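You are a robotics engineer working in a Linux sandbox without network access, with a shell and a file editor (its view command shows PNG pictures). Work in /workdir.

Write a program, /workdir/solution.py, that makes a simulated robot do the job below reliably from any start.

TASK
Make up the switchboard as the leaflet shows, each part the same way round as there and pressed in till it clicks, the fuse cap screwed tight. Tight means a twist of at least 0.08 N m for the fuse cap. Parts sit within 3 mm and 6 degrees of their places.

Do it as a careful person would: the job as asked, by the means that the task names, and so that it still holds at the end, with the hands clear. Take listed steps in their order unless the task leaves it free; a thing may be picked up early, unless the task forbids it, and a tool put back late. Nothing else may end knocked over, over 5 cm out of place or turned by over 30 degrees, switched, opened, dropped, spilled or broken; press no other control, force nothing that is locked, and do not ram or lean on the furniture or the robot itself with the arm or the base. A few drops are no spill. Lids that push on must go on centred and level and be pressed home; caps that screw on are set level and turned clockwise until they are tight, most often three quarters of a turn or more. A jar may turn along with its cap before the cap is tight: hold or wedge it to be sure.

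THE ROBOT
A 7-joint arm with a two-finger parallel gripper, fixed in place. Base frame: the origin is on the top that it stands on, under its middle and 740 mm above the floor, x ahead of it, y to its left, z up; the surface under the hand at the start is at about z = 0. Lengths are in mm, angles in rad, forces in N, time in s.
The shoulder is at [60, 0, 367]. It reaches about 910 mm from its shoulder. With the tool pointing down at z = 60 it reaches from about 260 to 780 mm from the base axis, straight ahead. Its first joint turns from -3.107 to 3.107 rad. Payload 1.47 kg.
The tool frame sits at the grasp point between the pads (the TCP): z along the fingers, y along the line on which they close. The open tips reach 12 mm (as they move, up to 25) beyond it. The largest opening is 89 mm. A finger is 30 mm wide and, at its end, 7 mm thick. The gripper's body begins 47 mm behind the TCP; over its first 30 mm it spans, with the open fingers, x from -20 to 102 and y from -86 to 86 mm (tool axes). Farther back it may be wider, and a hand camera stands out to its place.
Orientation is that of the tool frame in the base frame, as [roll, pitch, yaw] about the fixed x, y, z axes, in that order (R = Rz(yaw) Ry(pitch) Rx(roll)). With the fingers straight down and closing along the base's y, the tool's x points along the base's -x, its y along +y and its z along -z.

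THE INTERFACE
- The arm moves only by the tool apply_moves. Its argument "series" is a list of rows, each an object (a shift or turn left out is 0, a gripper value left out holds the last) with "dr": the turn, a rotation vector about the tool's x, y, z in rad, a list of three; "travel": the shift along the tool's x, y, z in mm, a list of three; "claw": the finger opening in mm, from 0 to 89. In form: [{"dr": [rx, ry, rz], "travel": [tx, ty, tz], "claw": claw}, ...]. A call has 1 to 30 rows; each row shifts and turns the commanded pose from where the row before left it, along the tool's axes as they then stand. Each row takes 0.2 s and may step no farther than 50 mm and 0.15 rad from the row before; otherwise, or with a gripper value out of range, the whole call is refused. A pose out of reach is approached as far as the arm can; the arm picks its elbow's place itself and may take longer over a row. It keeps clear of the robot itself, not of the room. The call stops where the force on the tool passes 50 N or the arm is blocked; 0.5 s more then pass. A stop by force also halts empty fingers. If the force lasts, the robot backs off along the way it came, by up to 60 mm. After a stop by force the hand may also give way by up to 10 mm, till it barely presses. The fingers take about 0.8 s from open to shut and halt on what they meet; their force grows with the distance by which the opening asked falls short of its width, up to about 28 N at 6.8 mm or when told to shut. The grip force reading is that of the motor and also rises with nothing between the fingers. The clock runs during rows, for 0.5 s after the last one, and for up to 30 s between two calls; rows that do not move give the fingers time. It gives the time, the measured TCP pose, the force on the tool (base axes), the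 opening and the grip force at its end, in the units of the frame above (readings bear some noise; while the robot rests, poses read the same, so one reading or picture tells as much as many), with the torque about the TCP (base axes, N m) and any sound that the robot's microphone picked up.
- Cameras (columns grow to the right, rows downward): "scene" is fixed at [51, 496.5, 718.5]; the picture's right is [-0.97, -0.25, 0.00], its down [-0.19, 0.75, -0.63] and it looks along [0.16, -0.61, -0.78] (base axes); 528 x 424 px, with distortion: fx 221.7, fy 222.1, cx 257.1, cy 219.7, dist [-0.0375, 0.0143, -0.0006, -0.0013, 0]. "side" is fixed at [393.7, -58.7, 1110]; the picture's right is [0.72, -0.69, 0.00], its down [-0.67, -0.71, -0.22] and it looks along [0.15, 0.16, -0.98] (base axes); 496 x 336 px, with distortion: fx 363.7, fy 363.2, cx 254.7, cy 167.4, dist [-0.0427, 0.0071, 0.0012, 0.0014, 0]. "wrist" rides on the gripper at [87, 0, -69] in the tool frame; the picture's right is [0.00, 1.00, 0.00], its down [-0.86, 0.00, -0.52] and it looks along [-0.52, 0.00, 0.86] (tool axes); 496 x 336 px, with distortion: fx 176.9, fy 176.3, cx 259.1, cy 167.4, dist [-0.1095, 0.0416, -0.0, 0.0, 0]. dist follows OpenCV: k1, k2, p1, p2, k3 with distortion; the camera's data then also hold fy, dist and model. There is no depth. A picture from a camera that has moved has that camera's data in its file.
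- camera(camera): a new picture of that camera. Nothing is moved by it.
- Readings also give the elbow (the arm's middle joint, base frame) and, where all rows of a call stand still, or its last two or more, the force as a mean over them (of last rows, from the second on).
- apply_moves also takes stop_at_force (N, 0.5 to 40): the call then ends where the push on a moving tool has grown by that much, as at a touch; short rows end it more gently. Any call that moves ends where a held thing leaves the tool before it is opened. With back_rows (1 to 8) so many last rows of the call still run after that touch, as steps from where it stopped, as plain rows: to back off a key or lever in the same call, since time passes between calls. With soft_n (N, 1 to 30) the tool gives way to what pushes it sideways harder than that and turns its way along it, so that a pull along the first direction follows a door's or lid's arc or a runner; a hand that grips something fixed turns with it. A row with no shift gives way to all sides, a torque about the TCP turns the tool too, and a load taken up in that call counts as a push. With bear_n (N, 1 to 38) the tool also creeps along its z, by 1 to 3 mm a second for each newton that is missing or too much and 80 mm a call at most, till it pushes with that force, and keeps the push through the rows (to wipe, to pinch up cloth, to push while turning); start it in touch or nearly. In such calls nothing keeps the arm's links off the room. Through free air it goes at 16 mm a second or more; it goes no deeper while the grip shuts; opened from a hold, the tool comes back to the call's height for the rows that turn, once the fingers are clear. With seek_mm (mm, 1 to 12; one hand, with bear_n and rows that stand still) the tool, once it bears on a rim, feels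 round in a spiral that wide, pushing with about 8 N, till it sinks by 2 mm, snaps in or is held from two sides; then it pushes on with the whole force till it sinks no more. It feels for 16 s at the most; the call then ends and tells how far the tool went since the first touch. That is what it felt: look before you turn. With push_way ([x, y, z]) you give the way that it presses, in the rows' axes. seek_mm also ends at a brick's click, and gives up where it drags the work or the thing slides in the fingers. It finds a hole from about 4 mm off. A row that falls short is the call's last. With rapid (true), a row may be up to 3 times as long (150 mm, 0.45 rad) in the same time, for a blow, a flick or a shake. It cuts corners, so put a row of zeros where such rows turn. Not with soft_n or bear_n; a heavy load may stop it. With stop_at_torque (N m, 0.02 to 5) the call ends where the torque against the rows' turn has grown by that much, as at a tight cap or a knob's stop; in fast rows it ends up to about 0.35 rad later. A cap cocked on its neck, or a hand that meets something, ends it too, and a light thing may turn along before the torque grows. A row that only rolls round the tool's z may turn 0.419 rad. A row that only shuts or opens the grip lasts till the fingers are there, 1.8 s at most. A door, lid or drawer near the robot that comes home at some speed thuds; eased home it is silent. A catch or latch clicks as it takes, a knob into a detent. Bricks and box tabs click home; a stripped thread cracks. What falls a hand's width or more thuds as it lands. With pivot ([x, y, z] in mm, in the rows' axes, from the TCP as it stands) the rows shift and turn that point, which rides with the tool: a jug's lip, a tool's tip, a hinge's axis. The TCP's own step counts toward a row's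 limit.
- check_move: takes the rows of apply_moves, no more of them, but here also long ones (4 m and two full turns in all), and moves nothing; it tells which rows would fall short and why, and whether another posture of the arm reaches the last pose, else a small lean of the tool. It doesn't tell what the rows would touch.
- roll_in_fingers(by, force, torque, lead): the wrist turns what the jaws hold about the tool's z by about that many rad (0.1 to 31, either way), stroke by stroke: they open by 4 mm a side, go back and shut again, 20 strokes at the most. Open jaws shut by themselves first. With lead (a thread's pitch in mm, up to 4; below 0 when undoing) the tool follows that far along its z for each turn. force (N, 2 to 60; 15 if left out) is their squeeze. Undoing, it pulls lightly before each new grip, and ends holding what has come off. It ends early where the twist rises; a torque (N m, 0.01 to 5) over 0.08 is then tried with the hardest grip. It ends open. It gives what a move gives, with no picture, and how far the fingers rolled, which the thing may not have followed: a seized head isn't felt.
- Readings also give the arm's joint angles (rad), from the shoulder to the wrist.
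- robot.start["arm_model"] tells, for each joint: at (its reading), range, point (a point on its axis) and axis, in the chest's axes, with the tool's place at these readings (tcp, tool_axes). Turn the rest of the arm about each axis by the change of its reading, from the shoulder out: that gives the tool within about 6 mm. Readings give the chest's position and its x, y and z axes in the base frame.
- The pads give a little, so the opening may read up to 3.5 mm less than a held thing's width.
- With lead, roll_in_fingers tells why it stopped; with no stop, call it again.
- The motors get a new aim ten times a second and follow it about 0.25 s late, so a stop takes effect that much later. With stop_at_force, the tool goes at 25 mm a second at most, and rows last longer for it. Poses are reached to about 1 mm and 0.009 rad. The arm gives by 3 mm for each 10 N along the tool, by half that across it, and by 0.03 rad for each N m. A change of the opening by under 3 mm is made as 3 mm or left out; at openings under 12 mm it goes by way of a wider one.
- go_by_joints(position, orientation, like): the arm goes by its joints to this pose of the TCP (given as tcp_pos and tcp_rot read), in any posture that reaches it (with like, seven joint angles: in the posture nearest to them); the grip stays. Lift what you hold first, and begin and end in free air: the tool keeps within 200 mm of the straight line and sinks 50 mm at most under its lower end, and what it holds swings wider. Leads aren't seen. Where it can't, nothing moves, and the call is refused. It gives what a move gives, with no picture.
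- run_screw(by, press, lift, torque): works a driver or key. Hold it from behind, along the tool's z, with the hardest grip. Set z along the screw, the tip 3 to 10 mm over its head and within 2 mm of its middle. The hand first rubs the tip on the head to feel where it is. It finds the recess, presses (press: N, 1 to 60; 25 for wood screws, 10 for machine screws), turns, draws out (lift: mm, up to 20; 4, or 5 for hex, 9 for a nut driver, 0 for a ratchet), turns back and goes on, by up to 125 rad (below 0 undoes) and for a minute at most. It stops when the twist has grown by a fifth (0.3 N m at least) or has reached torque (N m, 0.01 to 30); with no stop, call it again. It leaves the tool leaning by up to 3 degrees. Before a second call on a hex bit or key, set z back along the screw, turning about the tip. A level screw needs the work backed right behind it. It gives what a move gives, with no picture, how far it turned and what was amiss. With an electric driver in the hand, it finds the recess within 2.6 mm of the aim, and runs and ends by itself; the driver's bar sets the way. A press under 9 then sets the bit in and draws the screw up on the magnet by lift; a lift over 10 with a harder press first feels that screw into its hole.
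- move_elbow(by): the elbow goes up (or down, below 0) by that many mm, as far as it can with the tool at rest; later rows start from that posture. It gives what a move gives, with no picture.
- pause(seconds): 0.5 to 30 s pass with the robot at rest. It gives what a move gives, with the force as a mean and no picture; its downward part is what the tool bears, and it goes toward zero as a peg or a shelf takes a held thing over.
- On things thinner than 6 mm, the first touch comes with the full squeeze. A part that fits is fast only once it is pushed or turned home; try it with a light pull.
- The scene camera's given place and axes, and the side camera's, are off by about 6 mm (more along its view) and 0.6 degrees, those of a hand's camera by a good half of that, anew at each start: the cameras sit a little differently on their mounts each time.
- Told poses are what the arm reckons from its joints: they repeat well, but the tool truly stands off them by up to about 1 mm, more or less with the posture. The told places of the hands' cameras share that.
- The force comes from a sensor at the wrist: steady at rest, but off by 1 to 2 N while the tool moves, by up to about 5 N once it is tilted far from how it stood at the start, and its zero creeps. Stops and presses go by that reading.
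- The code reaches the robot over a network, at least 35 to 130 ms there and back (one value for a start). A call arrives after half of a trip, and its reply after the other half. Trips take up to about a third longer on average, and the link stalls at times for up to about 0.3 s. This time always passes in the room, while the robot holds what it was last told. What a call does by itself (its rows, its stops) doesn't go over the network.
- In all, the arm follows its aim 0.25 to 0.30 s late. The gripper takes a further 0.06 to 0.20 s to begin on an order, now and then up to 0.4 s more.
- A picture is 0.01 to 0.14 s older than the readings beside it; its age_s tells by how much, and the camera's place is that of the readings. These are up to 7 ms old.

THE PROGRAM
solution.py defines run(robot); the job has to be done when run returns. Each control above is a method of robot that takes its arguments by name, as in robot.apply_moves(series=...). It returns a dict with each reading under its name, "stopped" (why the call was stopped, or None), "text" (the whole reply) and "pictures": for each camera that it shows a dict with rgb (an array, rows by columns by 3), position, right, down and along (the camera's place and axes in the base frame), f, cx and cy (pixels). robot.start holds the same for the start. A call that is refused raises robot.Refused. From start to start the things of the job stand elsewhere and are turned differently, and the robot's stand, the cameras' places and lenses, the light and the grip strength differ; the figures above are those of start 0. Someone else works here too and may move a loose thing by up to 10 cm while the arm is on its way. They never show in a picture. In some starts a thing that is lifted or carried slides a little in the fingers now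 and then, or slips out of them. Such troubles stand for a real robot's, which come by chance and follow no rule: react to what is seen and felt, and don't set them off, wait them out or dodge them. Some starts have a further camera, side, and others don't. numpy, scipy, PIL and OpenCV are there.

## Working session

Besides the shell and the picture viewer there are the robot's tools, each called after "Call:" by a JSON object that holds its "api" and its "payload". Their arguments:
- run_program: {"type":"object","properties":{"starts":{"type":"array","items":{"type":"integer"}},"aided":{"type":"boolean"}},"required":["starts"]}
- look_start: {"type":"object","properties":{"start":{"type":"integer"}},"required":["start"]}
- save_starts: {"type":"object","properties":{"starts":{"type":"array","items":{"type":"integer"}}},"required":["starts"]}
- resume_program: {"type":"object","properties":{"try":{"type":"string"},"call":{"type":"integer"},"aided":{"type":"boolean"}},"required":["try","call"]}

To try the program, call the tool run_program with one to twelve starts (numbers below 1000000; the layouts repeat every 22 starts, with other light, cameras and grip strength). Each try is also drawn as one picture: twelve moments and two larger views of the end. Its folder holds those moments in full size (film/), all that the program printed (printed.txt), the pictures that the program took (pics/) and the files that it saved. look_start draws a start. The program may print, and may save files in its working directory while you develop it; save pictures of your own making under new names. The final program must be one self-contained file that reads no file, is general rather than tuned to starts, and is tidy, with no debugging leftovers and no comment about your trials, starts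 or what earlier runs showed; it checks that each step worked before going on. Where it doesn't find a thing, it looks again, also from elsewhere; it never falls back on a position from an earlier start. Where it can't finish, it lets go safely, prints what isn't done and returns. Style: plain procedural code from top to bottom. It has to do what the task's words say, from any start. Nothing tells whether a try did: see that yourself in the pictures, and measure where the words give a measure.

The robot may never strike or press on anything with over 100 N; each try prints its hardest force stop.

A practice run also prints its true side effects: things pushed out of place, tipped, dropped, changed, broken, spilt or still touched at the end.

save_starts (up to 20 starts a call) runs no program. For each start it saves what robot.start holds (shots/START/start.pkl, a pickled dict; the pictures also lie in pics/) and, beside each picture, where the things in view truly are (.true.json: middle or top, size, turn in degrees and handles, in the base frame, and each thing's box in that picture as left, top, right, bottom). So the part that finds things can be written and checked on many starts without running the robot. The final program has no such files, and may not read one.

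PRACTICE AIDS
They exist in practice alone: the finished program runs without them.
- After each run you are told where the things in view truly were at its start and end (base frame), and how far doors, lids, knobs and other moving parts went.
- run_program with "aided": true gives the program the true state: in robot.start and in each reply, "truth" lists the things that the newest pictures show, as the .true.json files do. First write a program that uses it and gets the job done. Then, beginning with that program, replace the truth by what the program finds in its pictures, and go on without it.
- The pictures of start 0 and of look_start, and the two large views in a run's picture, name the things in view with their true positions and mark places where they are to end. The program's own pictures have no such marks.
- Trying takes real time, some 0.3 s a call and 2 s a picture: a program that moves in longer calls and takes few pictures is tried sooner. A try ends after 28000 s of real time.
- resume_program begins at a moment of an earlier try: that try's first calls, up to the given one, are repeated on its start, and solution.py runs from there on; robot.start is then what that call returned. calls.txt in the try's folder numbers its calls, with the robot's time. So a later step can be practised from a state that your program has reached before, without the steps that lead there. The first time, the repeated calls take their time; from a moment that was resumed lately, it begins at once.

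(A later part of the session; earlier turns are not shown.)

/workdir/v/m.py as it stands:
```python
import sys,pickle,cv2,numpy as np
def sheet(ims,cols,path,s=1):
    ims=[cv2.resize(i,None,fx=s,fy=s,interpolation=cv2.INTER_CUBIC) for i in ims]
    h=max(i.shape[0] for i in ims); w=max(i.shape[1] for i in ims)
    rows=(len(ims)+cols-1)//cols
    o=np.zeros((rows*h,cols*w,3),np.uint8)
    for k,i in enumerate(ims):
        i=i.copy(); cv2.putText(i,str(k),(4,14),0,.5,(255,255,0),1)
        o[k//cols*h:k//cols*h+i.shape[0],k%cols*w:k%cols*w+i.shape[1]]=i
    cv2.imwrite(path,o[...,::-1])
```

```bash
cd /workdir; cat dev/p4_find.py; cat dev/gather.py
```

```text
# ---------------------------------------------------------------- finding the kit and its parts

WORLD = {'things': [], 'fitted': [], 'open': []}
FLOOR = (-640, -400, 640, 330)
RESTS = [turn(v) for v in ((0, 0, 0), (0, np.pi / 2, 0), (0, -np.pi / 2, 0), (np.pi / 2, 0, 0), (-np.pi / 2, 0, 0), (0, np.pi, 0))]
SIZES = {name: 1.3 * cv2.contourArea(np.float32(pieces[0][1])) for name, pieces in SHAPES.items()}
HOMES = {'grid': placed(-255, 127, 19), 'face plate': placed(255, 127, 24)}


def spins(angles):
    return Rotation.from_rotvec(np.outer(angles, UP)).as_matrix()


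def find_kit(view):
    """The kit's likeliest pose in a wide view, with how well it matches."""
    view.update(code=colour_codes(view), range=view['free'] * 1500.)
    view['usual'] = CAMERA['suits'].max(0)[view['code']] - 1.2
    patches = [('cream', 0, 0, 57, 100, 60), ('grey', -255, 127, 32, 100, 8), ('gold', 255, 127, 32, 100, 8),
               *[(stuff, x, y, 32, 100, 4) for stuff, x in (('grey', -255), ('gold', 255)) for y in (62, 192)],
               ('mat', 0, 150, 12, 110, 35), ('mat', -270, -50, 12, 100, 50), ('mat', 270, -50, 12, 100, 50),
               ('wood', 0, -170, 0, 300, 35)]
    model = np.array([(x + a * (2 * u - 1), y + b * (2 * v - 1), z, 0, 0, 1, 1, STUFF[stuff])
                      for stuff, x, y, z, a, b in patches for u in spread(7, 1) for v in spread(b, 20)], np.float32)

    def score(states):
        return likeness(model, states * (1, 1, 0), spins(states[:, 2]), [view])

    spots = np.mgrid[-300:900:22, -800:800:22, 57:58].reshape(3, -1).T.astype(np.float32)
    index, seen = lookup(view, spots)
    pale = cv2.blur(np.float32(CAMERA['suits'][STUFF['cream'], view['code']] > view['usual']), (11, 11))
    spots = spots[seen & (pale.take(index) > .6) & (np.hypot(spots[:, 0], spots[:, 1]) < 850)]
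    states = np.array([(x, y, yaw) for x, y, _ in spots for yaw in np.arange(0, 2 * np.pi, .11)]).reshape(-1, 3)
    if not len(states):
        return 0, None
    scores = np.concatenate([score(batch) for batch in np.array_split(states, 1 + len(states) // 2000)])
    match, state = max((climb(score, states[k], (12, 12, .06), 6) for k in np.argsort(-scores)[:8]), key=lambda found: found[0])
    return match, placed(*state[:2], 0, state[2])


def sharpen_kit(kit, views):
    """Moves the kit's pose till the box, the grid and the plate cover their pixels."""
    rows = [surface('box', 10)] + [surface(name, 7) + np.r_[home[0], np.zeros(5)] for name, home in HOMES.items()]
    model = np.vstack([part[part[:, 5] > -.5] for part in rows]).astype(np.float32)
    for view in views:
        explain(view, [])
    _, state = climb(lambda states: likeness(model, states * (1, 1, 0), spins(states[:, 2]), views),
                     (*kit[0][:2], yaw_of(kit)), (18, 18, .05), 8, 64)
    return placed(*state[:2], 0, state[2])


def set_kit(kit):
    WORLD['kit'] = WORLD['board'] = kit
    WORLD['fixed'] = [('box', kit), ('mat', kit), ('stand', placed()),
                      ('leaflet', chain(kit, (np.array([0., 215, 0]), turn((-np.pi / 6, 0, 0)))))]


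def known(but=None):
    """All things whose places are known, as (name, pose)."""
    fitted = [(name, chain(WORLD['board'], place)) for name, place in WORLD['fitted']]
    return WORLD['fixed'] + fitted + [(thing['name'], thing['pose']) for thing in WORLD['things'] if thing is not but]


def height_map(things):
    """The top of what stands at each mm of the kit's frame."""
    heights, slabs = np.zeros((FLOOR[3] - FLOOR[1], FLOOR[2] - FLOOR[0]), np.float32), []
    for name, pose in things:
        if name not in ('leaflet', 'stand'):
            slabs += [carry(chain(inverse(WORLD['kit']), pose), corners_of(piece)) for piece in SHAPES[name]]
    for corners in sorted(slabs, key=lambda corners: corners[:, 2].max()):
        cv2.fillConvexPoly(heights, cv2.convexHull(np.int32(np.round(corners[:, :2] - FLOOR[:2]))), float(corners[:, 2].max()))
    return heights


def ground_under(heights, points):
    spots = (points[..., :2] - WORLD['kit'][0][:2]) @ WORLD['kit'][1][:2, :2] - FLOOR[:2] + .5
    return heights[spots[..., 1].astype(int).clip(0, heights.shape[0] - 1), spots[..., 0].astype(int).clip(0, heights.shape[1] - 1)]


def resting(name, heights, spots, rotations):
    """The positions at which a part, so turned and with its centre over these spots, touches the ground."""
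    hull = np.vstack([surface(name, 7)[:, :3], *[corners_of(piece) for piece in SHAPES[name][:2]]])
    positions = np.c_[spots, np.zeros(len(spots))] - rotations @ centre_of(name)
    points = hull @ rotations.transpose(0, 2, 1) + positions[:, None]
    return positions + np.outer((ground_under(heights, points) - points[..., 2]).max(1), UP)


def best_views(views, point, count):
    """The views that show a point best, and not all from one side."""
    ring = point + np.array([(0, 0, 10), (18, 0, 0), (-18, 0, 0), (0, 18, 0), (0, -18, 0)], np.float32)
    worth = [lookup(view, ring)[1].mean() ** 2 * (eye_of(view)[0] - point)[2] / np.linalg.norm(eye_of(view)[0] - point) ** 2.5
             for view in views]
    return [views[k] for k in np.argsort(worth)[::-1][:count] if worth[k] > .25 * max(worth)]


def strange_spots(views, heights, margin):
    """Places where something unexplained stands in all the views that show them, largest first."""
    x, y = np.mgrid[-490 - margin:490 + margin:2.5, -240 - margin:212 + margin:2.5]
    points = carry(WORLD['kit'], np.stack([x, y, 0 * x], -1))
    points[..., 2] = ground_under(heights, points) + 7
    points, strange, weight = points.astype(np.float32), 0, 1e-3
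    made = CAMERA['suits'][:STUFF['glass']].max(0)
    for view in views:
        index, seen = lookup(view, points)
        sight = eye_of(view)[0] - points
        worth = seen * (250 * sight[..., 2] / (sight ** 2).sum(-1)) ** 3
        strange, weight = strange + worth * (made[view['code']] > view['usual'] + .3).take(index), weight + worth
    solid = (ndimage.uniform_filter(strange / weight, 3) > .65) & (weight > .15)
    inner = ndimage.gaussian_filter(ndimage.distance_transform_edt(solid), 1.5)
    spots = []
    while inner.max() > .9 and len(spots) < 40:
        peak = np.unravel_index(inner.argmax(), inner.shape)
        apart_by = np.hypot(x - x[peak], y - y[peak])
        mass = inner ** 2 * (apart_by < 20)
        spots.append(np.tensordot(mass, points, 2) / mass.sum())
        inner[apart_by < 16 + 3 * inner[peak]] = 0
    return spots


def settle(name, views, heights, spot, rotation, play=(4, 4, .2, .2, .2), rounds=6, gap=5):
    """Improves a guess at how a part lies. Returns its likeness and pose."""
    def poses(states):
        rotations = Rotation.from_rotvec(states[:, 2:]).as_matrix() @ rotation
        return resting(name, heights, states[:, :2], rotations), rotations

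    def score(states):
        positions, rotations = poses(states)
        return likeness(surface(name, gap), positions, rotations, views) - 15 * (positions + rotations @ centre_of(name))[:, 2]

    _, state = climb(score, (*spot[:2], 0, 0, 0), play, rounds, 80)
    positions, rotations = poses(state[None])
    return likeness_at(name, (positions[0], rotations[0]), views), (positions[0], rotations[0])


def guesses(names, views, heights, spot):
    """The likeliest ways in which parts of these names could lie at a spot, as (likeness, pose, name)."""
    ring = 36 * spins(np.arange(16) * np.pi / 8)[:, :, 0]
    slope = np.cross(ground_under(heights, spot + ring).clip(0, 14) @ ring, UP)
    lies = [(np.eye(3), rest) for rest in RESTS]
    if np.linalg.norm(slope) > 500:
        lies += [(turn(slope / np.linalg.norm(slope) * angle), RESTS[0]) for angle in (.4, .8)]
    rough, shifts = [], np.tile([(0, 0, 0), (6, 0, 0), (-6, 0, 0), (0, 6, 0), (0, -6, 0)], (16, 1))
    for name, (k, (tip, rest)) in itertools.product(names, enumerate(lies)):
        if name not in ROUND or k not in (2, 3, 4, 5):
            rotations = np.repeat(tip @ spins(np.arange(16) * np.pi / 8) @ rest, 5, 0)
            along = rotations[:, :, 0] * np.tile((0, 9, -9, 18, -18), 16)[:, None]
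            spots = (spot + (along if name.endswith('bar') else shifts))[:, :2]
            scores = likeness(surface(name, 7), resting(name, heights, spots, rotations), rotations, views)
            rough.append((scores.max() + (200 if k == 0 else 0), name, spots[scores.argmax()], rotations[scores.argmax()]))
    found = [(*settle(name, views, heights, start, rotation), name)
             for _, name, start, rotation in sorted(rough, key=lambda guess: -guess[0])[:7]]
    return sorted(found, key=lambda guess: -guess[0])


def look_alikes(name):
    """The shifts and turns after which a part looks nearly the same."""
    if name.endswith('bar'):
        return [placed(x) for x in (0, -10.5, 10.5)]
    count = 4 if name in ('fan regulator', 'socket', 'charger') else 2 if name.endswith(('switch', 'push')) else 1
    return [placed(yaw=2 * np.pi * k / count) for k in range(count)]


def polish(name, views, heights, rough):
    """The exact pose of a part that lies about so, its marks the right way round, and how well it matches."""
    if name in ROUND and rough[1][2, 2] < 0:
        rough = chain(rough, (2 * centre_of(name), RESTS[5]))
    fits = []
    for pose in [chain(rough, change) for change in look_alikes(name)]:
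        if tilt_of(pose) < .25:
            level = turn(UP * yaw_of(pose))
            flat = resting(name, heights, carry(pose, centre_of(name))[None, :2], level[None])[0], level
            fits.append(align(views, name, flat, (3, 3, .2, .01, .01, 3)))
        if tilt_of(pose) > .1:
            fit, share = align(views, name, pose, (3, 3, 1, 2, 2, 3), rounds=12)
            fits.append((fit, share - .03))
    return max(fits, key=lambda fit: fit[1])


def likeness_at(name, pose, views):
    return likeness(surface(name, 2), pose[0][None], pose[1][None], views)[0]


def identify(views, heights, spot):
    """What could lie at a spot: for each likely name, how well it matches and its pose."""
    names, fits = sorted(set(WORLD['open']) - set(FRAMES)), []
    found = guesses(names, views, heights, spot) if views and names else []
    for match, rough, name in found:
        if match > max(.1 * SIZES[name], .7 * found[0][0]) and not any(
                share > .72 and SIZES[other] == SIZES[name] for other, _, share in fits):
            fits.append((name, *polish(name, views, heights, rough)))
    if not fits:
        return {}
    first, pose, _ = max(fits, key=lambda fit: fit[2] + .5 * likeness_at(*fit[:2], views) / found[0][0])
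    for name in names:
        if name != first and SIZES[name] == SIZES[first] and likeness_at(name, pose, views) > .65 * likeness_at(first, pose, views):
            fits.append((name, *polish(name, views, heights, pose)))
    matches, options = [likeness_at(name, pose, views) for name, pose, _ in fits], {}
    for (name, pose, share), match in zip(fits, matches):
        quality = share + .3 * min(match / SIZES[name], 1.5) + .5 * match / max(*matches, found[0][0])
        if share > .4 and quality > options.get(name, (1.15,))[0]:
            options[name] = quality, pose
    return options


def assign():
    """Gives each thing the name that suits it, so that no name is used more often than it is wanted."""
    things, names = WORLD['things'], WORLD['open']
    table = np.array([[thing['options'].get(name, (0,))[0] for name in names] for thing in things]).reshape(len(things), len(names))
    WORLD['things'] = []
    for row, column in zip(*optimize.linear_sum_assignment(table, maximize=True)):
        if table[row, column] > 0:
            thing = things[row]
            if thing.get('name') != names[column]:
                thing.update(name=names[column], pose=thing['options'][names[column]][1])
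            WORLD['things'].append(thing)


def add_thing(options):
    """Enters a thing, unless a better match already stands in its place."""
    name = max(options, key=lambda name: options[name][0])
    new = {'name': name, 'pose': options[name][1], 'options': options}
    for thing in WORLD['things']:
        if thing['name'] not in FRAMES and np.linalg.norm(middle_of(thing) - middle_of(new)) < 17:
            if max(quality for quality, _ in thing['options'].values()) < options[name][0]:
                thing.update(new)
            return
    WORLD['things'].append(new)


def middle_of(thing):
    return carry(thing['pose'], centre_of(thing['name']))


def discover(views, margin=0):
    """Enters the parts that the views show and that are not yet known. Returns the spots that stay unexplained."""
    for view in views:
        explain(view, known())
    heights, left = height_map(known()), []
    for spot in strange_spots(views, heights, margin):
        inside = [depth_in(piece, carry(inverse(thing['pose']), [spot]))[0] > -8
                  for thing in WORLD['things'] if thing['name'] not in FRAMES for piece in SHAPES[thing['name']]]
        if not any(inside):
            options = identify(best_views(views, spot, 3), heights, spot)
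            if options:
                add_thing(options)
            else:
                left.append(spot)
    assign()
    return left
import pickle
import cv2
import numpy as np
from scipy.spatial.transform import Rotation

NOW = {}
ARM = {}
UP = np.array([0., 0., 1.])
def turn(v): return cv2.Rodrigues(np.asarray(v, float))[0]
def turn_of(M): return Rotation.from_matrix(M).as_rotvec()
def down(yaw): return turn(UP * yaw) @ np.diag([1., -1., -1.])
def read_arm(start):
    m = start['arm_model']; C = np.array(start['chest axes']).T; c = np.array(start['chest position'])
    ax = np.array(m['axis']) @ C.T
    ARM.update(at=np.array(m['at']), range=np.array(m['range']), point=np.array(m['point']) @ C.T + c,
               axis=ax / np.linalg.norm(ax, axis=1)[:, None], tcp=C @ m['tcp'] + c,
               axes=Rotation.from_matrix(C @ np.array(m['tool_axes']).T).as_matrix())
    ARM['shoulder'] = forward(np.zeros(7))[2][0]
def forward(q):
    R, t, points, axes = np.eye(3), np.zeros(3), [], []
    for point, axis, angle in zip(ARM['point'], ARM['axis'], q - ARM['at']):
        points.append(R @ point + t); axes.append(R @ axis)
        Q = turn(axis * angle); t = t + R @ (point - Q @ point); R = R @ Q
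    return R @ ARM['tcp'] + t, R @ ARM['axes'], np.array(points), np.array(axes)
FREE = [0, 1, 3, 4, 5, 6]
def joints_for(p, R, seed=None):
    az = np.arctan2(p[1] - ARM['shoulder'][1], p[0] - ARM['shoulder'][0])
    if seed is None:
        spin = np.arctan2(R[1, 0] - R[0, 1] * -1, R[0, 0] - R[1, 1])
        seed = [az, 0.2, 0, 1.8, 0, 1.2, (az - spin + np.pi) % (2 * np.pi) - np.pi]
    q = np.array(seed, float)
    for _ in range(30):
        t, M, points, axes = forward(q)
        e = np.r_[(p - t) / 300, turn_of(R @ M.T)]
        if np.linalg.norm(e) < 1e-3: return q
        J = np.vstack([np.cross(axes, t - points).T / 300, axes.T])[:, FREE]
        dq = np.linalg.solve(J.T @ J + 1e-3 * np.eye(6), J.T @ e)
        q[FREE] += dq * min(1, 0.5 / abs(dq).max())
        q = np.clip(q, ARM['range'][:, 0] + .12, ARM['range'][:, 1] - .12)
    return None
def view_pose(target, dist, spin=0.):
    az = np.arctan2(target[1] - ARM['shoulder'][1], target[0] - ARM['shoulder'][0])
    out = np.array([np.cos(az), np.sin(az), 0])
    for lean in (0, .2, -.2, .4, -.4, .6, .8, 1.):
        R = turn(np.cross(out, UP) * lean) @ down(az + spin)
        p = target - R @ (np.array([87, 0, -69]) + dist * np.array([-.24, 0, .97]))
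        q = joints_for(p, R)
        if q is not None and q[3] > .7 and np.hypot(p[0], p[1]) > 230: return p, R, q
def run(robot):
    read_arm(robot.start); pics = []
    g = [t for t in robot.start['truth'] if t['name'] == 'grey grid'][0]
    K = turn(UP * np.radians(g['yaw'])); O = np.array([*g['centre'][:2], 0]) - K @ [-255, 127, 0]
    def look(tag, target, dist, spin=0.):
        v = view_pose(np.array(target, float), dist, spin)
        if v is None: print(tag, 'no pose'); return
        p, R, q = v
        try: r = robot.go_by_joints(position=list(p), orientation=list(Rotation.from_matrix(R).as_euler('xyz')), like=list(q))
        except robot.Refused as x: print(tag, 'refused', x, q.round(2)); return
        c = robot.camera(camera='wrist')
        pics.append(dict(tag=tag, pic=c['pictures']['wrist'], tcp_pos=r['tcp_pos'], tcp_rot=r['tcp_rot'], truth=c.get('truth'), opening=r['opening'], q=r['joint angles']))
        if r['stopped']: print(tag, r['stopped'])
        return c
    look('over', [430, 0, 0], 540)
    for s in (-1.5, 0, 1.5): look('box', O + [0, 0, 40], 260, s)
    for x, y in ((0, 140), (-260, 100), (-380, -60), (-200, -90), (0, -140), (200, -90), (380, -60), (260, 100)):
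        look('survey', O + K @ [x, y, 25], 290)
    T = [t for t in robot.start['truth'] if 'grid' not in t['name'] and 'plate' not in t['name']]
    T.sort(key=lambda t: -t['tilt'] - .01 * abs((t['yaw'] - g['yaw'] + 180) % 360 - 180))
    for t in T[:2]: look('close ' + t['name'], t['centre'], 225, .8)
    pickle.dump(dict(pics=pics, K=K, O=O, start=robot.start), open('pics.pkl', 'wb'))
    print(len(pics), pics[-1]['q'])
```

```bash
cd /workdir; cat base.py; echo ------; cat exp.py; echo -----; cat dev/lib.py; echo ----; cat dev/s4.py; echo ----; cat dev/s5.py
```

```text
import numpy as np, cv2, pickle, time
from scipy.spatial.transform import Rotation as Rot
def rz(a):
    return Rot.from_rotvec([0,0,a]).as_matrix()
def pose(r):
    return np.array(r['tcp_pos'],float), Rot.from_euler('xyz',r['tcp_rot']).as_matrix()
def down(yaw):
    return rz(yaw)@np.diag([1.,-1,-1])
def rows_to(p,R,p1,R1,step=45,turn=0.14,claw=None):
    rv=Rot.from_matrix(R.T@R1).as_rotvec()
    n=int(max(1,np.ceil(np.linalg.norm(p1-p)/step),np.ceil(np.linalg.norm(rv)/turn)))
    rows=[];Rk=R;d=Rot.from_rotvec(rv/n).as_matrix()
    for k in range(n):
        row={'dr':list(rv/n),'travel':list(Rk.T@(p1-p)/n)}
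        if claw is not None: row['claw']=claw
        rows.append(row);Rk=Rk@d
    return rows
S={}
def go(robot,p1,R1,**kw):
    p,R=pose(S['r'])
    rows=rows_to(p,R,np.array(p1,float),R1,**kw)
    for k in range(0,len(rows),30):
        S['r']=robot.apply_moves(series=rows[k:k+30])
    p,R=pose(S['r'])
    print('go err',(p-p1).round(1),Rot.from_matrix(R1.T@R).as_rotvec().round(3),S['r']['stopped'],S['r']['joint angles'],list(S['r'].get('pictures',{})))
    return S['r']
def rv2m(v):
    return cv2.Rodrigues(np.asarray(v,float))[0]
def m2rv(M):
    return Rot.from_matrix(M).as_rotvec()
ARM={}
def init_arm(start):
    m=start['arm_model']; C=np.array(start['chest axes']).T; c=np.array(start['chest position'])
    ARM.update(at=np.array(m['at']),rng=np.array(m['range']),pt=np.array(m['point'])@C.T+c,ax=np.array(m['axis'])@C.T,tcp=C@m['tcp']+c,R=C@np.array(m['tool_axes']).T)
    ARM['ax']/=np.linalg.norm(ARM['ax'],axis=1)[:,None]
    ARM['R']=Rot.from_matrix(ARM['R']).as_matrix()
def fk(q):
    R=np.eye(3);t=np.zeros(3);pts=[];axs=[]
    for i in range(7):
        pts.append(R@ARM['pt'][i]+t);axs.append(R@ARM['ax'][i])
        Q=rv2m(ARM['ax'][i]*(q[i]-ARM['at'][i]))
        t=t+R@(ARM['pt'][i]-Q@ARM['pt'][i]);R=R@Q
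    return R@ARM['tcp']+t,R@ARM['R'],np.array(pts),np.array(axs)
def ik(p,R,q0,it=60):
    q=np.array(q0,float)
    for k in range(it):
        t,M,pts,axs=fk(q)
        e=np.r_[(p-t)/300,m2rv(R@M.T)]
        J=np.vstack([np.cross(axs,t-pts).T/300,axs.T])
        Ji=J.T@np.linalg.inv(J@J.T+1e-3*np.eye(6))
        n=np.zeros(7); n[2]=-0.3*q[2]
        dq=Ji@e+(np.eye(7)-Ji@J)@n*(k<it-15)
        q=np.clip(q+dq*min(1,0.4/max(1e-9,abs(dq).max())),ARM['rng'][:,0]+.02,ARM['rng'][:,1]-.02)
    t,M,_,_=fk(q)
    return q,np.linalg.norm(p-t)+100*np.linalg.norm(m2rv(R@M.T))
def posture(p,R):
    az=np.arctan2(p[1],p[0]-60); best=None
    for q5,q6 in((0,1.2),(1.5,1.2),(-1.5,1.2)):
      for q7 in(0,-2,2):
        q,e=ik(p,R,[az,0,0,1.2,q5,q6,q7])
        c=e*10+abs(q[2])+0.3*abs(q[4])+0.1*abs(q[6])
        if best is None or c<best[0]: best=(c,q,e)
      if best[2]<0.5: break
    return best[1],best[2]
def jump(robot,p,R):
    p=np.array(p,float);q,e=posture(p,R)
    try:
        S['r']=robot.go_by_joints(position=list(p),orientation=list(Rot.from_matrix(R).as_euler('xyz')),like=list(q))
    except robot.Refused as x:
        print('refused',x,q.round(2),e); return
    pp,RR=pose(S['r'])
    print('jump',round(e,1),q.round(2),S['r']['joint angles'],(pp-p).round(1),S['r']['time'],S['r']['stopped'])
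def act(robot,rows,**kw):
    S['r']=r=robot.apply_moves(series=rows,**kw); return r
def say(tag,r=None):
    r=r or S['r']
    extra=[l[:70] for l in r['text'].split('\n') if l.startswith(('heard','the tool went','out of','rolled','the fingers'))]
    p=KK.T@(np.array(r['tcp_pos'])-OO)
    print(tag,p.round(1),'F',(KK.T@r['force']).round(1),'o',r['opening'],(r['stopped'] or '')[15:45],*extra)
def mv(robot,p1,R1,n=1,**kw):
    p,R=pose(S['r']); claw=kw.pop('claw',None); step=kw.pop('step',45)
    rows=rows_to(p,R,np.array(p1,float),R1,claw=claw,step=step)
    for k in range(0,len(rows),30): act(robot,rows[k:k+30],**kw)
    for k in range(n-1):
        p,R=pose(S['r']); act(robot,rows_to(p,R,np.array(p1,float),R1))
def err(p1,R1):
    p,R=pose(S['r']); return (p-p1).round(1),(1000*m2rv(R@R1.T)).round()
KK=rz(np.radians(-45)); OO=np.array([501,-120.5,0])+KK@[.6,-5.1,0]
def kp(x,y,z): return OO+KK@[x,y,z]
def kd(yaw): return KK@down(yaw)
def tip(w): return 25.2-55+np.sqrt(55**2-((w-17)/2)**2)
PICS=[]
def shot(robot):
    r=robot.camera(camera='wrist'); PICS.append((r['pictures']['wrist'],S['r']['tcp_pos'],S['r']['tcp_rot'])); pickle.dump(PICS,open('pics.pkl','wb')); S['truth']=r.get('truth')
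def tr(name):
    for t in S['truth']:
        if name in t['name']: print('   truth',t['name'],(KK.T@(t['centre']-OO)).round(1),t['yaw']+45,t['tilt'],t['foot_top_z'])
def pick(robot,x,y,ztip,yaw,w,wopen,H=130):
    R=kd(yaw)
    mv(robot,kp(x,y,H),R,claw=wopen); mv(robot,kp(x,y,ztip+tip(w)+30),R); mv(robot,kp(x,y,ztip+tip(w)),R,n=2,step=15); say('at')
    act(robot,[{'claw':0},{},{},{}]); say('grip')
    p,R1=pose(S['r']); 
    mv(robot,kp(x,y,H),R); act(robot,[{}]*3); say('lifted')
    return p-kp(x,y,0)
def lower(robot,x,y,z,yaw,d,H=130,dist=14,f=4):
    R=kd(yaw)
    mv(robot,kp(x,y,H),R); mv(robot,kp(x,y,z),R,n=2); say('over'); shot(robot)
    act(robot,[{'travel':[0,0,1]}]*dist,stop_at_force=f); say('touch')
def press(robot,f):
    act(robot,[{}]*10,bear_n=f); say('bear %d'%f)
def up(robot,w,H=130):
    act(robot,[{'claw':w},{},{},{}]); say('open'); p,R=pose(S['r']); mv(robot,[p[0],p[1],H],R)

def thumb(robot,x,y,ztop,yaw,w=0,fmax=36):
    p,R=pose(S['r']); mv(robot,kp(x,y,ztop+25+12),kd(yaw),claw=w); act(robot,[{}]*3)
    act(robot,[{'travel':[0,0,1]}]*20,stop_at_force=3); say('thumb touch')
    for k in range(12):
        r=act(robot,[{'travel':[0,0,1.2]},{}]); 
        print('   %.1f/%.0f'%(r['tcp_pos'][2]-tip(w),r['force'][2]),'SNAP' if 'heard' in r['text'] else '',end='')
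        if 'heard' in r['text'] or r['force'][2]>fmax: break
    print(); say('pressed'); act(robot,[{'travel':[0,0,-25]}]*2)
def enter(robot,x,y,zrim,R,mode):
    # zrim: TCP height when the part meets the rim
    mv(robot,kp(x,y,zrim+20),R); mv(robot,kp(x,y,zrim+2),R,n=2)
    act(robot,[{'travel':[0,0,1]}]*7,stop_at_force=3); say('probe')
    t=S['r']['time']
    if S['r']['tcp_pos'][2]>zrim-2.5:
        if mode=='seek':
            act(robot,[{}]*2,bear_n=4,seek_mm=3); say('seek %.0fs %s'%(S['r']['time']-t,S['r'].get('mean force')))
        else:
            last=np.zeros(3)
            for k in range(1,30):
                a=np.sqrt(k)*3.0; v=.42*np.sqrt(k)*np.array([np.cos(a),np.sin(a),0])
                act(robot,[{'travel':list(v-last)},{}],bear_n=3); last=v
                if S['r']['tcp_pos'][2]<zrim-2.5: break
            say('spiral %d %.0fs'%(k,S['r']['time']-t))
def push(robot,zend,fmax=20):
    for k in range(14):
        z=S['r']['tcp_pos'][2]
        if z<zend+.7: break
        F=pose(S['r'])[1].T@S['r']['force']
        r=act(robot,[{'travel':[.12*F[0],.12*F[1],min(z-zend,3)]},{},{}]); F=KK.T@r['mean force']
        print(' %.1f/%.0f,%.0f,%.0f'%(r['tcp_pos'][2]-zend,*F),'SNAP' if 'heard' in r['text'] else '',end='')
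        if F[2]>fmax: break
    print()
------
def find(robot,name,x,y):
    mv(robot,kp(x,y,135),kd(0),claw=70); shot(robot)
    c=[(np.linalg.norm((KK.T@(t['centre']-OO))[:2]-[x,y]),i) for i,t in enumerate(S['truth']) if name in t['name']]
    t=S['truth'][min(c)[1]]; p=KK.T@(t['centre']-OO)
    return p[0],p[1],t['foot_top_z'][0],np.radians((t['yaw']+45+180)%360-180)
def thumb2(robot,x,y,ztop,yaw,w=0,fmax=30,zend=0):
    mv(robot,kp(x,y,ztop+25+6),kd(yaw),claw=w); act(robot,[{}]*3)
    act(robot,[{'travel':[0,0,1]}]*20,stop_at_force=3); print('thumb',end='')
    for k in range(24):
        F=pose(S['r'])[1].T@S['r']['force']
        r=act(robot,[{'travel':[.1*F[0],.1*F[1],1.5]},{}]); F=KK.T@r['force']
        print(' %.1f/%.0f,%.0f,%.0f'%(r['tcp_pos'][2]-tip(w),*F),'SNAP' if 'heard' in r['text'] else '',end='')
        if 'heard' in r['text'] or r['force'][2]>fmax: break
    print(); act(robot,[{'travel':[0,0,-25]}]*2)
def push2(robot,g,zend,fmax=26):
    for k in range(24):
        z=S['r']['tcp_pos'][2]-g
        if z<zend+.5: break
        F=pose(S['r'])[1].T@S['r']['force']
        r=act(robot,[{'travel':[.1*F[0],.1*F[1],min(z-zend,2)]},{}]); F=KK.T@r['force']
        print(' %.1f/%.0f,%.0f,%.0f'%(r['tcp_pos'][2]-g,*F),'SNAP' if 'heard' in r['text'] else '',end='')
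        if F[2]>fmax or 'heard' in r['text']: break
    print(); return 'heard' in S['r']['text']
def run(robot):
    S['r']=robot.start; init_arm(robot.start); P=np.pi/2
    jump(robot,[400,0,330],down(0))
    for name,x,y,tx in(('neutral',-99,122,-50),('earth',43,114,50)):
        x,y,z,a=find(robot,name,x,y); a=(a+P)%np.pi-P
        g=pick(robot,x,y,z+6,a,12,26); shot(robot)
        enter(robot,tx,0,g[2]-z+17.5,kd(0),'seek'); push2(robot,g[2]-z,10)
        up(robot,26); shot(robot); tr(name)
    g=pick(robot,-255,127-34,22,P,50,62); shot(robot)
    lower(robot,0,-34,22+tip(50)+42,P,g,dist=20)
    up(robot,62); thumb2(robot,0,0,66,0)
    for (name,x,y,tx,ty,off,zt,zend) in [('lamp',-271,5,-82.25,34,0,24,40),('holder',165,5,-58.75,34,5,24,40),('light',-324,5,-35.25,34,5,24,40),('light',-165,5,-11.75,34,5,24,40),('light',218,5,11.75,34,0,25,51),('bell',271,5,35.25,34,5,24,40),('fan',-247,-73,70.5,34,0,24,40),
        ('socket',-170,-73,-70.5,-34,0,24,40),('socket',217,-112,0,-34,0,24,40),('charger',52,-148,70.5,-34,0,24,40),('power',-218,5,-35.25,-34,0,25,51),('power',348,-1,35.25,-34,0,25,40)]:
        print('==',name,S['r']['time'])
        x,y,z,a=find(robot,name,x,y); fl=0
        if abs(a)>2: a-=np.sign(a)*np.pi; fl=1
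        g=pick(robot,x+off*np.cos(a),y+off*np.sin(a),z+zt,a,45,62); shot(robot)
        R=kd(0)
        if fl and name=='power': R=kd(np.pi); jump(robot,kp(200,0,220),kd(0)); jump(robot,kp(tx,ty,220),R)
        mv(robot,kp(tx+off,ty,135),R); shot(robot)
        enter(robot,tx+off,ty,g[2]-z+65,R,'seek'); s=push2(robot,g[2]-z,zend)
        up(robot,52); shot(robot); tr(name)
        if not s:
            if fl: jump(robot,kp(tx,ty,220),kd(0))
            thumb2(robot,tx,ty-(6 if name=='power' else 0),88,0,w=20 if name=='fan' else 0); shot(robot); tr(name)
    shot(robot); tr('')
    print('== plate',S['r']['time'])
    R=rv2m(KK@[0,-.12,0])@kd(0); z=27.5+tip(21.5); d=-40
    mv(robot,kp(255+d,127,130),R,claw=36); mv(robot,kp(255+d,127,z+15),R); mv(robot,kp(255+d,127,z),R,n=2); say('at')
    act(robot,[{'claw':0},{},{},{}]); say('grip'); mv(robot,kp(255+d,127,130),R); act(robot,[{}]*3); say('up'); shot(robot); tr('plate')
    mv(robot,kp(d,0,130),R); mv(robot,kp(d,0,z+55),R,n=2); shot(robot); tr('plate')
    act(robot,[{'travel':list(R.T@[0,0,-1])}]*20,stop_at_force=3); say('touch'); shot(robot); tr('plate')
    up(robot,28); shot(robot); tr('plate'); thumb2(robot,0,0,75,0,fmax=36); shot(robot); tr('plate')
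-----
import glob,pickle,sys,time,os
sys.path[:0]=['/workdir/v','/workdir']
for _f in sorted(glob.glob('/workdir/dev/p[0-9]_*.py')): exec(compile(open(_f).read(),_f,'exec'))
from m import sheet
def load(i):
    f=sorted(glob.glob(f'/workdir/runs/01[56]_start{i}/pics.pkl'))[0]; D=pickle.load(open(f,'rb'))
    CAMERA.clear(); CAMERA.update(error=np.zeros(6))
    D['views']=[view_from(p['pic'],(np.array(p['tcp_pos']),Rotation.from_euler('xyz',p['tcp_rot']).as_matrix()),p['opening']) for p in D['pics']]
    T={}
    for L in [D['start']['truth']]+[p['truth'] for p in D['pics']]:
        for t in L:
            if not any(k[0]==t['name'] and np.linalg.norm(np.array(k[1])-t['centre'])<8 for k in T): T[t['name'],tuple(t['centre'])]=t
    D['truth']=list(T.values()); return D
STARTS=[0,1,3,5,6,8,9,10,11,12,13,18,20,21]
def draw(view,name,pose,im,s=1,col=(0,255,255),o=(0,0)):
    eye=eye_of(view)
    for pc in SHAPES[name]:
        u=((project(eye,carry(pose,corners_of(pc)))-o+.5)*s-.5); n=len(u)//2
        for q in (u[:n],u[n:]): cv2.polylines(im,[np.round(q*16).astype(np.int32)],True,col,1,cv2.LINE_AA,4)
def u8(v): return v['rgb'].clip(0,255).astype(np.uint8)
NAMES={'indicator lamp':'lamp','socket module':'socket','charger module':'charger','grey grid':'grid','gold face plate':'face plate','cartridge fuse':'fuse'}
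def true_things(D):
    out=[]
    for t in D['truth']:
        out.append((NAMES.get(t['name'],t['name']),placed(*t['centre'][:2],t['foot_top_z'][0],np.radians(t['yaw'])),t))
    return out
----
exec(open('/workdir/dev/lib.py').read())
BOX=rim(113,75,57,8)
GRID=np.vstack([rim(113,75,13,10),rim(92.5,20.8,13,10,(0,34),-1),rim(92.5,20.8,13,10,(0,-34),-1)])
PLATE=np.vstack([rim(115,77,8,10),rim(94.5,23.25,8,10,(0,34),-1),rim(94.5,23.25,8,10,(0,-34),-1)])
cal=pickle.load(open('dev/cal.pkl','rb')); ims=[]
def prep(i):
    D=load(i); V=D['views']; CAMERA['error'],ps=cal[i]
    P=carry(ps[0],[(x,y,15) for x in range(-70,71,10) for y in(-30,-22,22,30)])
    learn_colours(np.mean([np.median(pixels(v['rgb'],project(eye_of(v),P)),0) for v in V[1:4]],0)/(200,193,173))
    set_kit(ps[0]); WORLD['things']=[dict(name=n,pose=p,options={n:(9,p)}) for n,p in(('grid',ps[1]),('face plate',ps[2]),('fuse',chain(ps[0],placed(0,150,12))))]
    WORLD['open']=['grid','face plate','fuse','neutral bar','earth bar','lamp','fuse holder',*['light switch']*3,'bell push','fan regulator','socket','socket','charger','power switch','power switch','knob','fuse cap']
    return D,V
----
exec(open('/workdir/dev/s4.py').read())
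for i in map(int,sys.argv[1:]):
    D,V=prep(i); V=V[1:12]; t=time.time(); TT=true_things(D)
    left=discover(V)
    for th in WORLD['things'][3:]:
        c=middle_of(th); p=carry(inverse(WORLD['kit']),c); nm=th['name']
        n,tp,tt=min(TT,key=lambda x:np.linalg.norm(x[1][0][:2]-c[:2]))
        d=np.linalg.norm(tp[0][:2]-c[:2]); ye=(np.degrees(yaw_of(th['pose']))-tt['yaw']+180)%360-180
        if len(same_turns(n))==2: ye=(ye+90)%180-90
        q=th['options'][nm][0]
        if d<2.5 and n==nm and abs(ye)<2 and abs(tt['tilt']-np.degrees(tilt_of(th['pose'])))<3 and q>1.4: continue
        if nm in('knob','fuse cap') and q>1.6 and tilt_of(th['pose'])<.02 and d>30: continue
        print(p.round(),'%s t%d e%.1f,%.1f y%.0f'%(n,tt['tilt'],*(c-tt['centre'])[:2],ye) if d<30 else '-','||',nm,'%.2f t%d'%(q,np.degrees(tilt_of(th['pose']))),{k[:5]:round(float(v[0]),2) for k,v in th['options'].items()})
    print(i,'%.1fs'%(time.time()-t),len(WORLD['things']),len(left))
    pickle.dump(WORLD,open(f'dev/world{i}.pkl','wb'))
```

View /workdir/start0/pics/000_side.png

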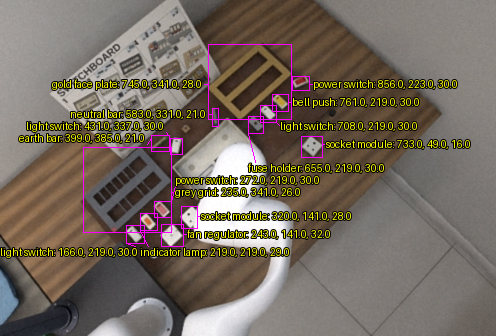

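```bash
cd /workdir; cat runs/014_start14/printed.txt | cut -c1-220 | head -150; ls runs/014_start14 runs/014_start14/film; ls shots | head -40
```

```text
jump 0.0 [ 0.   -0.45 -0.    2.46  0.    1.13  0.  ] [0.0, -0.445, 0.0, 2.461, 0.0, 1.124, 0.002] [ 0.1 -0.  -0.1] 3.6 None
probe [-50.2   0.1  48.2] F [-0.2 -0.1  0.6] o 12.0 5: the force on the tool chang
seek 17s [-0.14, 0.56, 3.14] [-50.7  -1.1  48.1] F [0.9 1.9 4.6] o 12.0  the tool went since the first touch: [-1.5, -0.6, 0.1]
 17.1/-1,2,10  16.9/-2,-1,15  15.9/-4,0,18 SNAP
   truth neutral bar [-50.5  -0.2  25. ] 179.0 0 [16.0, 34.0]
probe [49.5 -0.3 48.2] F [-0.3  0.4 -0.2] o 12.0 4: the force on the tool chang
seek 17s [0.11, 0.49, 3.2] [48.8  0.4 48.2] F [ 0.6 -1.2  3.5] o 12.0  the tool went since the first touch: [-0.1, 1.0, 0.2]
 17.2/0,-2,7  17.0/-2,-2,11  16.9/-4,-3,16  16.0/-4,-4,18 SNAP
   truth earth bar [49.3  0.5 25. ] 0.0 0 [16.0, 34.0]
over [ -0.1 -36.3  85.6] F [-0.3 -0.  -1.5] o 49.9 
touch [ -0.2 -36.2  82.6] F [0.1 0.7 1.3] o 49.9 5: the force on the tool chang
thumb 68.4/-0,0,2  68.2/-2,-0,7  68.1/-2,0,8  68.0/-4,-0,13  67.7/-2,-0,13  67.7/-4,-1,16  67.6/-4,-2,20  67.6/-5,-2,22  67.6/-4,-3,24  67.5/-6,-4,29  67.5/-5,-2,30  67.5/-7,-4,34 
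== lamp 126.2
probe [-82.5  33.8 107.5] F [-0.6 -0.   1.2] o 44.9 
 58.6/-1,-0,3  57.6/-1,-1,4  55.3/-0,0,3  53.5/-0,1,3  51.2/-0,-1,5  50.7/-1,-0,7  50.0/-2,-1,9  49.2/-3,-1,13  46.0/-1,-1,10  44.8/-1,-1,10  43.4/-2,-2,12 SNAP
   truth indicator lamp [-81.6  35.2  61. ] 0.0 0 [44.0, 79.0]
== holder 159.8
probe [-53.4  34.1 107.9] F [0.2 0.1 0.1] o 44.9 
 58.4/0,0,0  57.0/-0,0,1  55.3/0,0,3  53.1/0,-0,2  52.2/-0,-0,3  50.8/-1,-0,6  50.2/-0,-1,8  48.6/-1,-1,10  47.7/-2,-1,12  45.1/-2,-0,10  43.7/-1,-0,11 SNAP
   truth fuse holder [-58.2  34.4  62. ] 0.0 0 [44.0, 81.0]
== light 193.6
probe [-30.3  34.2 107.6] F [0.1 0.2 0.1] o 44.9 
 58.9/-0,0,2  57.8/-1,-0,4  55.4/1,0,3  53.0/-0,0,3  52.2/1,0,3  51.3/-1,-0,7  50.7/-1,-0,9  49.4/-2,-1,11  48.8/-3,-1,14  44.9/-0,-0,10 SNAP
   truth light switch [-165.     5.5   30. ] 0.0 0 [12.0, 48.0]
   truth light switch [-34.9  35.2  63. ] 0.0 0 [45.0, 81.0]
   truth light switch [218.2   5.5  30. ] 0.0 0 [12.0, 48.0]
== light 226.1
probe [ -6.9  34.2 107.7] F [-0.2  0.2 -0.1] o 44.9 
 58.8/-1,-0,2  58.0/-1,-0,4  55.1/-1,1,3  53.1/-1,0,3  51.8/-1,-0,4  51.0/-3,-1,7  50.5/-4,-0,10  49.8/-3,-1,12  49.1/-4,-1,14  45.2/-1,-1,10 SNAP
   truth light switch [-10.9  35.2  63. ] 0.0 1 [45.0, 82.0]
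   truth light switch [-34.9  35.2  63. ] 0.0 0 [45.0, 81.0]
   truth light switch [218.2   5.5  30. ] 0.0 0 [12.0, 48.0]
== light 257.2
probe [ 11.4  34.1 107.6] F [-0.6 -0.  -0.3] o 45.1 
 59.2/-1,-0,3  58.1/-2,-0,4  55.7/-0,-0,3  53.9/-0,-0,3  52.0/-1,-1,4  51.9/-2,-1,6  51.7/-2,-1,8  51.7/-2,-0,8  51.5/-3,-1,10  51.5/-1,-1,10  51.3/-2,-1,11 
   truth light switch [-10.9  35.2  63. ] 0.0 1 [45.0, 82.0]
   truth light switch [-34.2  35.9  63. ] 0.0 0 [45.0, 81.0]
   truth light switch [13.2 35.2 70. ] -1.0 1 [51.0, 88.0]
thumb 86.2/-1,0,2  86.1/-1,-1,6  85.9/-2,-1,7  85.3/-3,-1,10  84.8/-4,-1,12  84.5/-3,-1,12  83.7/-3,-1,15  83.2/-4,-1,16  79.8/-1,-0,12  79.4/-2,-0,14  79.3/-3,-1,16  78.9/-4,-2,20  78.9/-4,-3,22  78.8/-5,-4,26  78.4/-5,
   truth light switch [-11.6  34.4  62. ] 0.0 1 [44.0, 80.0]
   truth light switch [-34.9  35.2  62. ] 0.0 0 [44.0, 80.0]
   truth light switch [12.5 34.4 62. ] -1.0 2 [43.0, 81.0]
== bell 316.2
probe [ 40.7  33.8 108.9] F [-0.   0.1 -0.6] o 44.9 
 59.0/-0,0,0  57.7/-1,0,2  56.7/-1,-0,4  53.3/-1,1,2  51.6/-0,-0,3  50.7/-2,-0,5  50.3/-1,-1,7  49.3/-3,-1,10  48.8/-4,-1,12  48.4/-4,-1,15  43.6/-1,-0,10 SNAP
   truth bell push [35.8 35.2 62. ] 0.0 0 [44.0, 80.0]
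== fan 351.2
probe [ 70.4  33.8 107.6] F [-0.6  0.6 -0.9] o 44.9 
 58.0/-1,1,-0  55.8/-0,-1,-1  53.6/-1,-0,-1  51.5/-0,0,-0  50.2/-1,0,-1  47.7/-0,0,-0  45.3/-0,0,-1  44.2/-0,0,-0  44.1/-1,-1,3  44.0/-2,-2,7  43.9/-4,-1,11  43.8/-4,-2,14  43.7/-6,-3,18  42.8/-6,-4,20 SNAP
   truth fan regulator [70.5 34.4 63. ] 0.0 0 [43.0, 83.0]
== socket 389.2
probe [-70.2 -33.6 110.7] F [-0.2 -0.4 -0.7] o 44.9 7: the force on the tool chang
seek 9s [-1.37, 0.18, 2.33] [-69.8 -34.9  92.5] F [-1.2  0.8  0.4] o 44.9 2: it sank and bears again, or the tool went since the first touch: [-0.9, -1.1, 0.1]
 44.2/-2,-0,5  44.1/-4,-1,10  44.0/-5,-2,15  43.9/-6,-1,17  42.7/-6,-2,20 SNAP
   truth socket module [-70.3 -34.1  59. ] 0.0 0 [43.0, 75.0]
   truth socket module [ 216.8 -111.9   28. ] 59.0 0 [12.0, 44.0]
== socket 424.8
probe [ -0.2 -33.9 107.1] F [-0.1 -0.2 -1. ] o 44.9 
 59.1/-0,-0,-1  56.7/-0,0,-1  54.4/-0,-1,-1  52.2/-0,-0,-1  51.0/-0,-0,-1  48.6/-0,-0,-1  46.4/0,-0,-1  44.4/0,-0,-1  44.4/-1,-0,4  44.4/-1,-1,6  44.3/-3,-2,11  44.2/-5,-2,15  43.2/-5,-2,17 SNAP
   truth socket module [-70.3 -34.1  59. ] 0.0 0 [43.0, 75.0]
   truth socket module [  0.5 -34.1  59. ] 0.0 0 [43.0, 75.0]
== charger 461.7
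probe [ 70.7 -33.9 107.6] F [-0.3 -0.6 -0.5] o 45.1 
 57.8/-0,-1,-0  55.5/-0,-0,-1  54.0/0,-0,-1  51.7/-0,-0,-0  49.5/-1,-0,-0  48.2/-1,-0,-0  45.5/0,0,-1  44.2/0,-0,1  44.2/0,-1,4  44.1/-1,-1,7  44.0/-3,-1,12  44.0/-4,-2,15  43.1/-6,-2,18 SNAP
   truth charger module [ 70.5 -33.4  59. ] 180.0 0 [43.0, 75.0]
== power 497.3
probe [-35.4 -33.5 111.8] F [-0.1 -1.  -0.1] o 44.9 6: the force on the tool chang
seek 3s [-1.75, -0.22, 2.62] [-36.  -33.6 105.1] F [ 0.1 -0.1  0.5] o 44.9 2: it sank and bears again, or the tool went since the first touch: [-0.5, 0.4, -6.4]
 56.6/-2,-1,5  53.7/-1,-1,3  51.9/-1,-1,3  51.2/-1,-0,4 
   truth power switch [-35.6 -33.4  69. ] 0.0 0 [51.0, 87.0]
   truth power switch [347.7  -0.9  30. ] 135.0 0 [12.0, 48.0]
thumb 85.3/-1,-1,3  84.8/-2,-2,6  84.2/-2,-2,8  83.6/-3,-1,10  83.1/-4,-2,12  82.7/-3,-2,14  79.4/-2,-1,9  78.0/-1,-1,10 SNAP
   truth power switch [-34.9 -32.7  62. ] 0.0 2 [43.0, 81.0]
   truth power switch [ 3.484e+02 -2.000e-01  3.000e+01] 135.0 0 [12.0, 48.0]
== power 542.7
jump 0.0 [-0.43  0.67  0.    1.4  -0.    1.07  0.35] [-0.429, 0.674, -0.003, 1.398, 0.007, 1.072, 0.351] [-0.2  0.3  0.3] 556.1 None
jump 0.0 [-0.38  0.15 -0.    2.19  0.    0.8  -2.73] [-0.449, 0.147, 0.072, 2.192, -0.01, 0.801, -2.723] [-0.5  0.1  0.4] 560.4 None
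probe [ 35.5 -34.1 179. ] F [ 0.1 -0.8  0.3] o 0.0 
 58.2/-0,-1,0  55.9/0,-1,0  54.0/0,-1,0  51.9/-0,-1,-0  50.8/-0,-1,-0  48.6/-0,-1,-0  46.4/-1,-0,0  44.3/-0,-1,-0  42.2/-0,-1,-0  40.1/-1,-1,0 
   truth power switch [-34.9 -32.7  62. ] 0.0 2 [43.0, 81.0]
   truth power switch [ 3.484e+02 -2.000e-01  3.000e+01] 135.0 0 [12.0, 48.0]
jump 0.0 [-0.38  0.15  0.    2.19 -0.    0.8   0.41] [-0.354, 0.148, -0.023, 2.189, 0.002, 0.803, 0.412] [-0.1 -0.3  0.3] 585.3 None
thumb 75.2/-0,-1,3  75.1/-3,-2,7  75.1/-2,-2,8  75.1/-4,-3,13  75.1/-5,-2,15  75.0/-5,-2,18  75.0/-4,-3,20  75.0/-6,-4,24  75.0/-6,-4,26  75.0/-8,-3,30  75.0/-6,-3,31 
   truth power switch [-35.6 -33.4  62. ] 0.0 2 [43.0, 81.0]
   truth power switch [ 3.484e+02 -2.000e-01  3.000e+01] 135.0 0 [12.0, 48.0]
   truth cartridge fuse [  0.5 149.7  28. ] 0.0 0 [12.0, 44.0]
   truth neutral bar [-49.7   0.5  25. ] 179.0 0 [16.0, 34.0]
   truth earth bar [50.7  0.5 25. ] 0.0 0 [16.0, 34.0]
   truth grey grid [ 0.5 -0.2 59. ] 0.0 0 [52.0, 65.0]
   truth indicator lamp [-82.3  34.4  60. ] 0.0 0 [43.0, 77.0]
   truth fuse holder [-58.2  34.4  61. ] 0.0 0 [43.0, 79.0]
   truth light switch [-11.6  34.4  62. ] 0.0 1 [44.0, 80.0]
   truth light switch [-34.9  35.2  62. ] 0.0 0 [44.0, 80.0]
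   truth light switch [12.5 34.4 62. ] -1.0 3 [43.0, 81.0]
   truth bell push [35.1 34.4 62. ] 0.0 0 [44.0, 80.0]
   truth fan regulator [70.5 34.4 63. ] 0.0 0 [43.0, 83.0]
   truth socket module [-70.3 -34.1  59. ] 0.0 0 [43.0, 75.0]
   truth socket module [  0.5 -34.1  59. ] 0.0 0 [43.0, 75.0]
   truth charger module [ 70.5 -33.4  59. ] 180.0 0 [43.0, 75.0]
   truth power switch [-35.6 -33.4  62. ] 0.0 2 [43.0, 81.0]
   truth power switch [ 3.484e+02 -2.000e-01  3.000e+01] 135.0 0 [12.0, 48.0]
== plate 606.7
up [215.1 126.9 129.9] F [-0.2 -0.8 -0.8] o 21.1 
touch [-39.8   0.8 104.8] F [-0.3 -0.4 -1. ] o 21.1 6: the force on the tool chang
thumb 74.3/-0,-0,2  74.2/-2,-2,7  74.2/-2,-1,8  74.3/-3,-2,12  74.3/-3,-2,14  74.2/-4,-3,19  74.2/-4,-2,20  73.7/-4,-2,22 SNAP
runs/014_start14:
calls.txt
film
film.png
pics
pics.pkl
printed.txt
solution.py

runs/014_start14/film:
00_0s.png
01_37s.png
02_77s.png
03_101s.png
04_130s.png
05_163s.png
06_215s.png
07_268s.png
08_332s.png
09_416s.png
10_543s.png
11_641s.png
0
1
10
11
12
13
14
15
16
17
18
19
2
20
21
22
23
24
25
26
27
28
29
3
30
31
32
33
34
35
36
37
38
39
4
5
6
7
8
9
```

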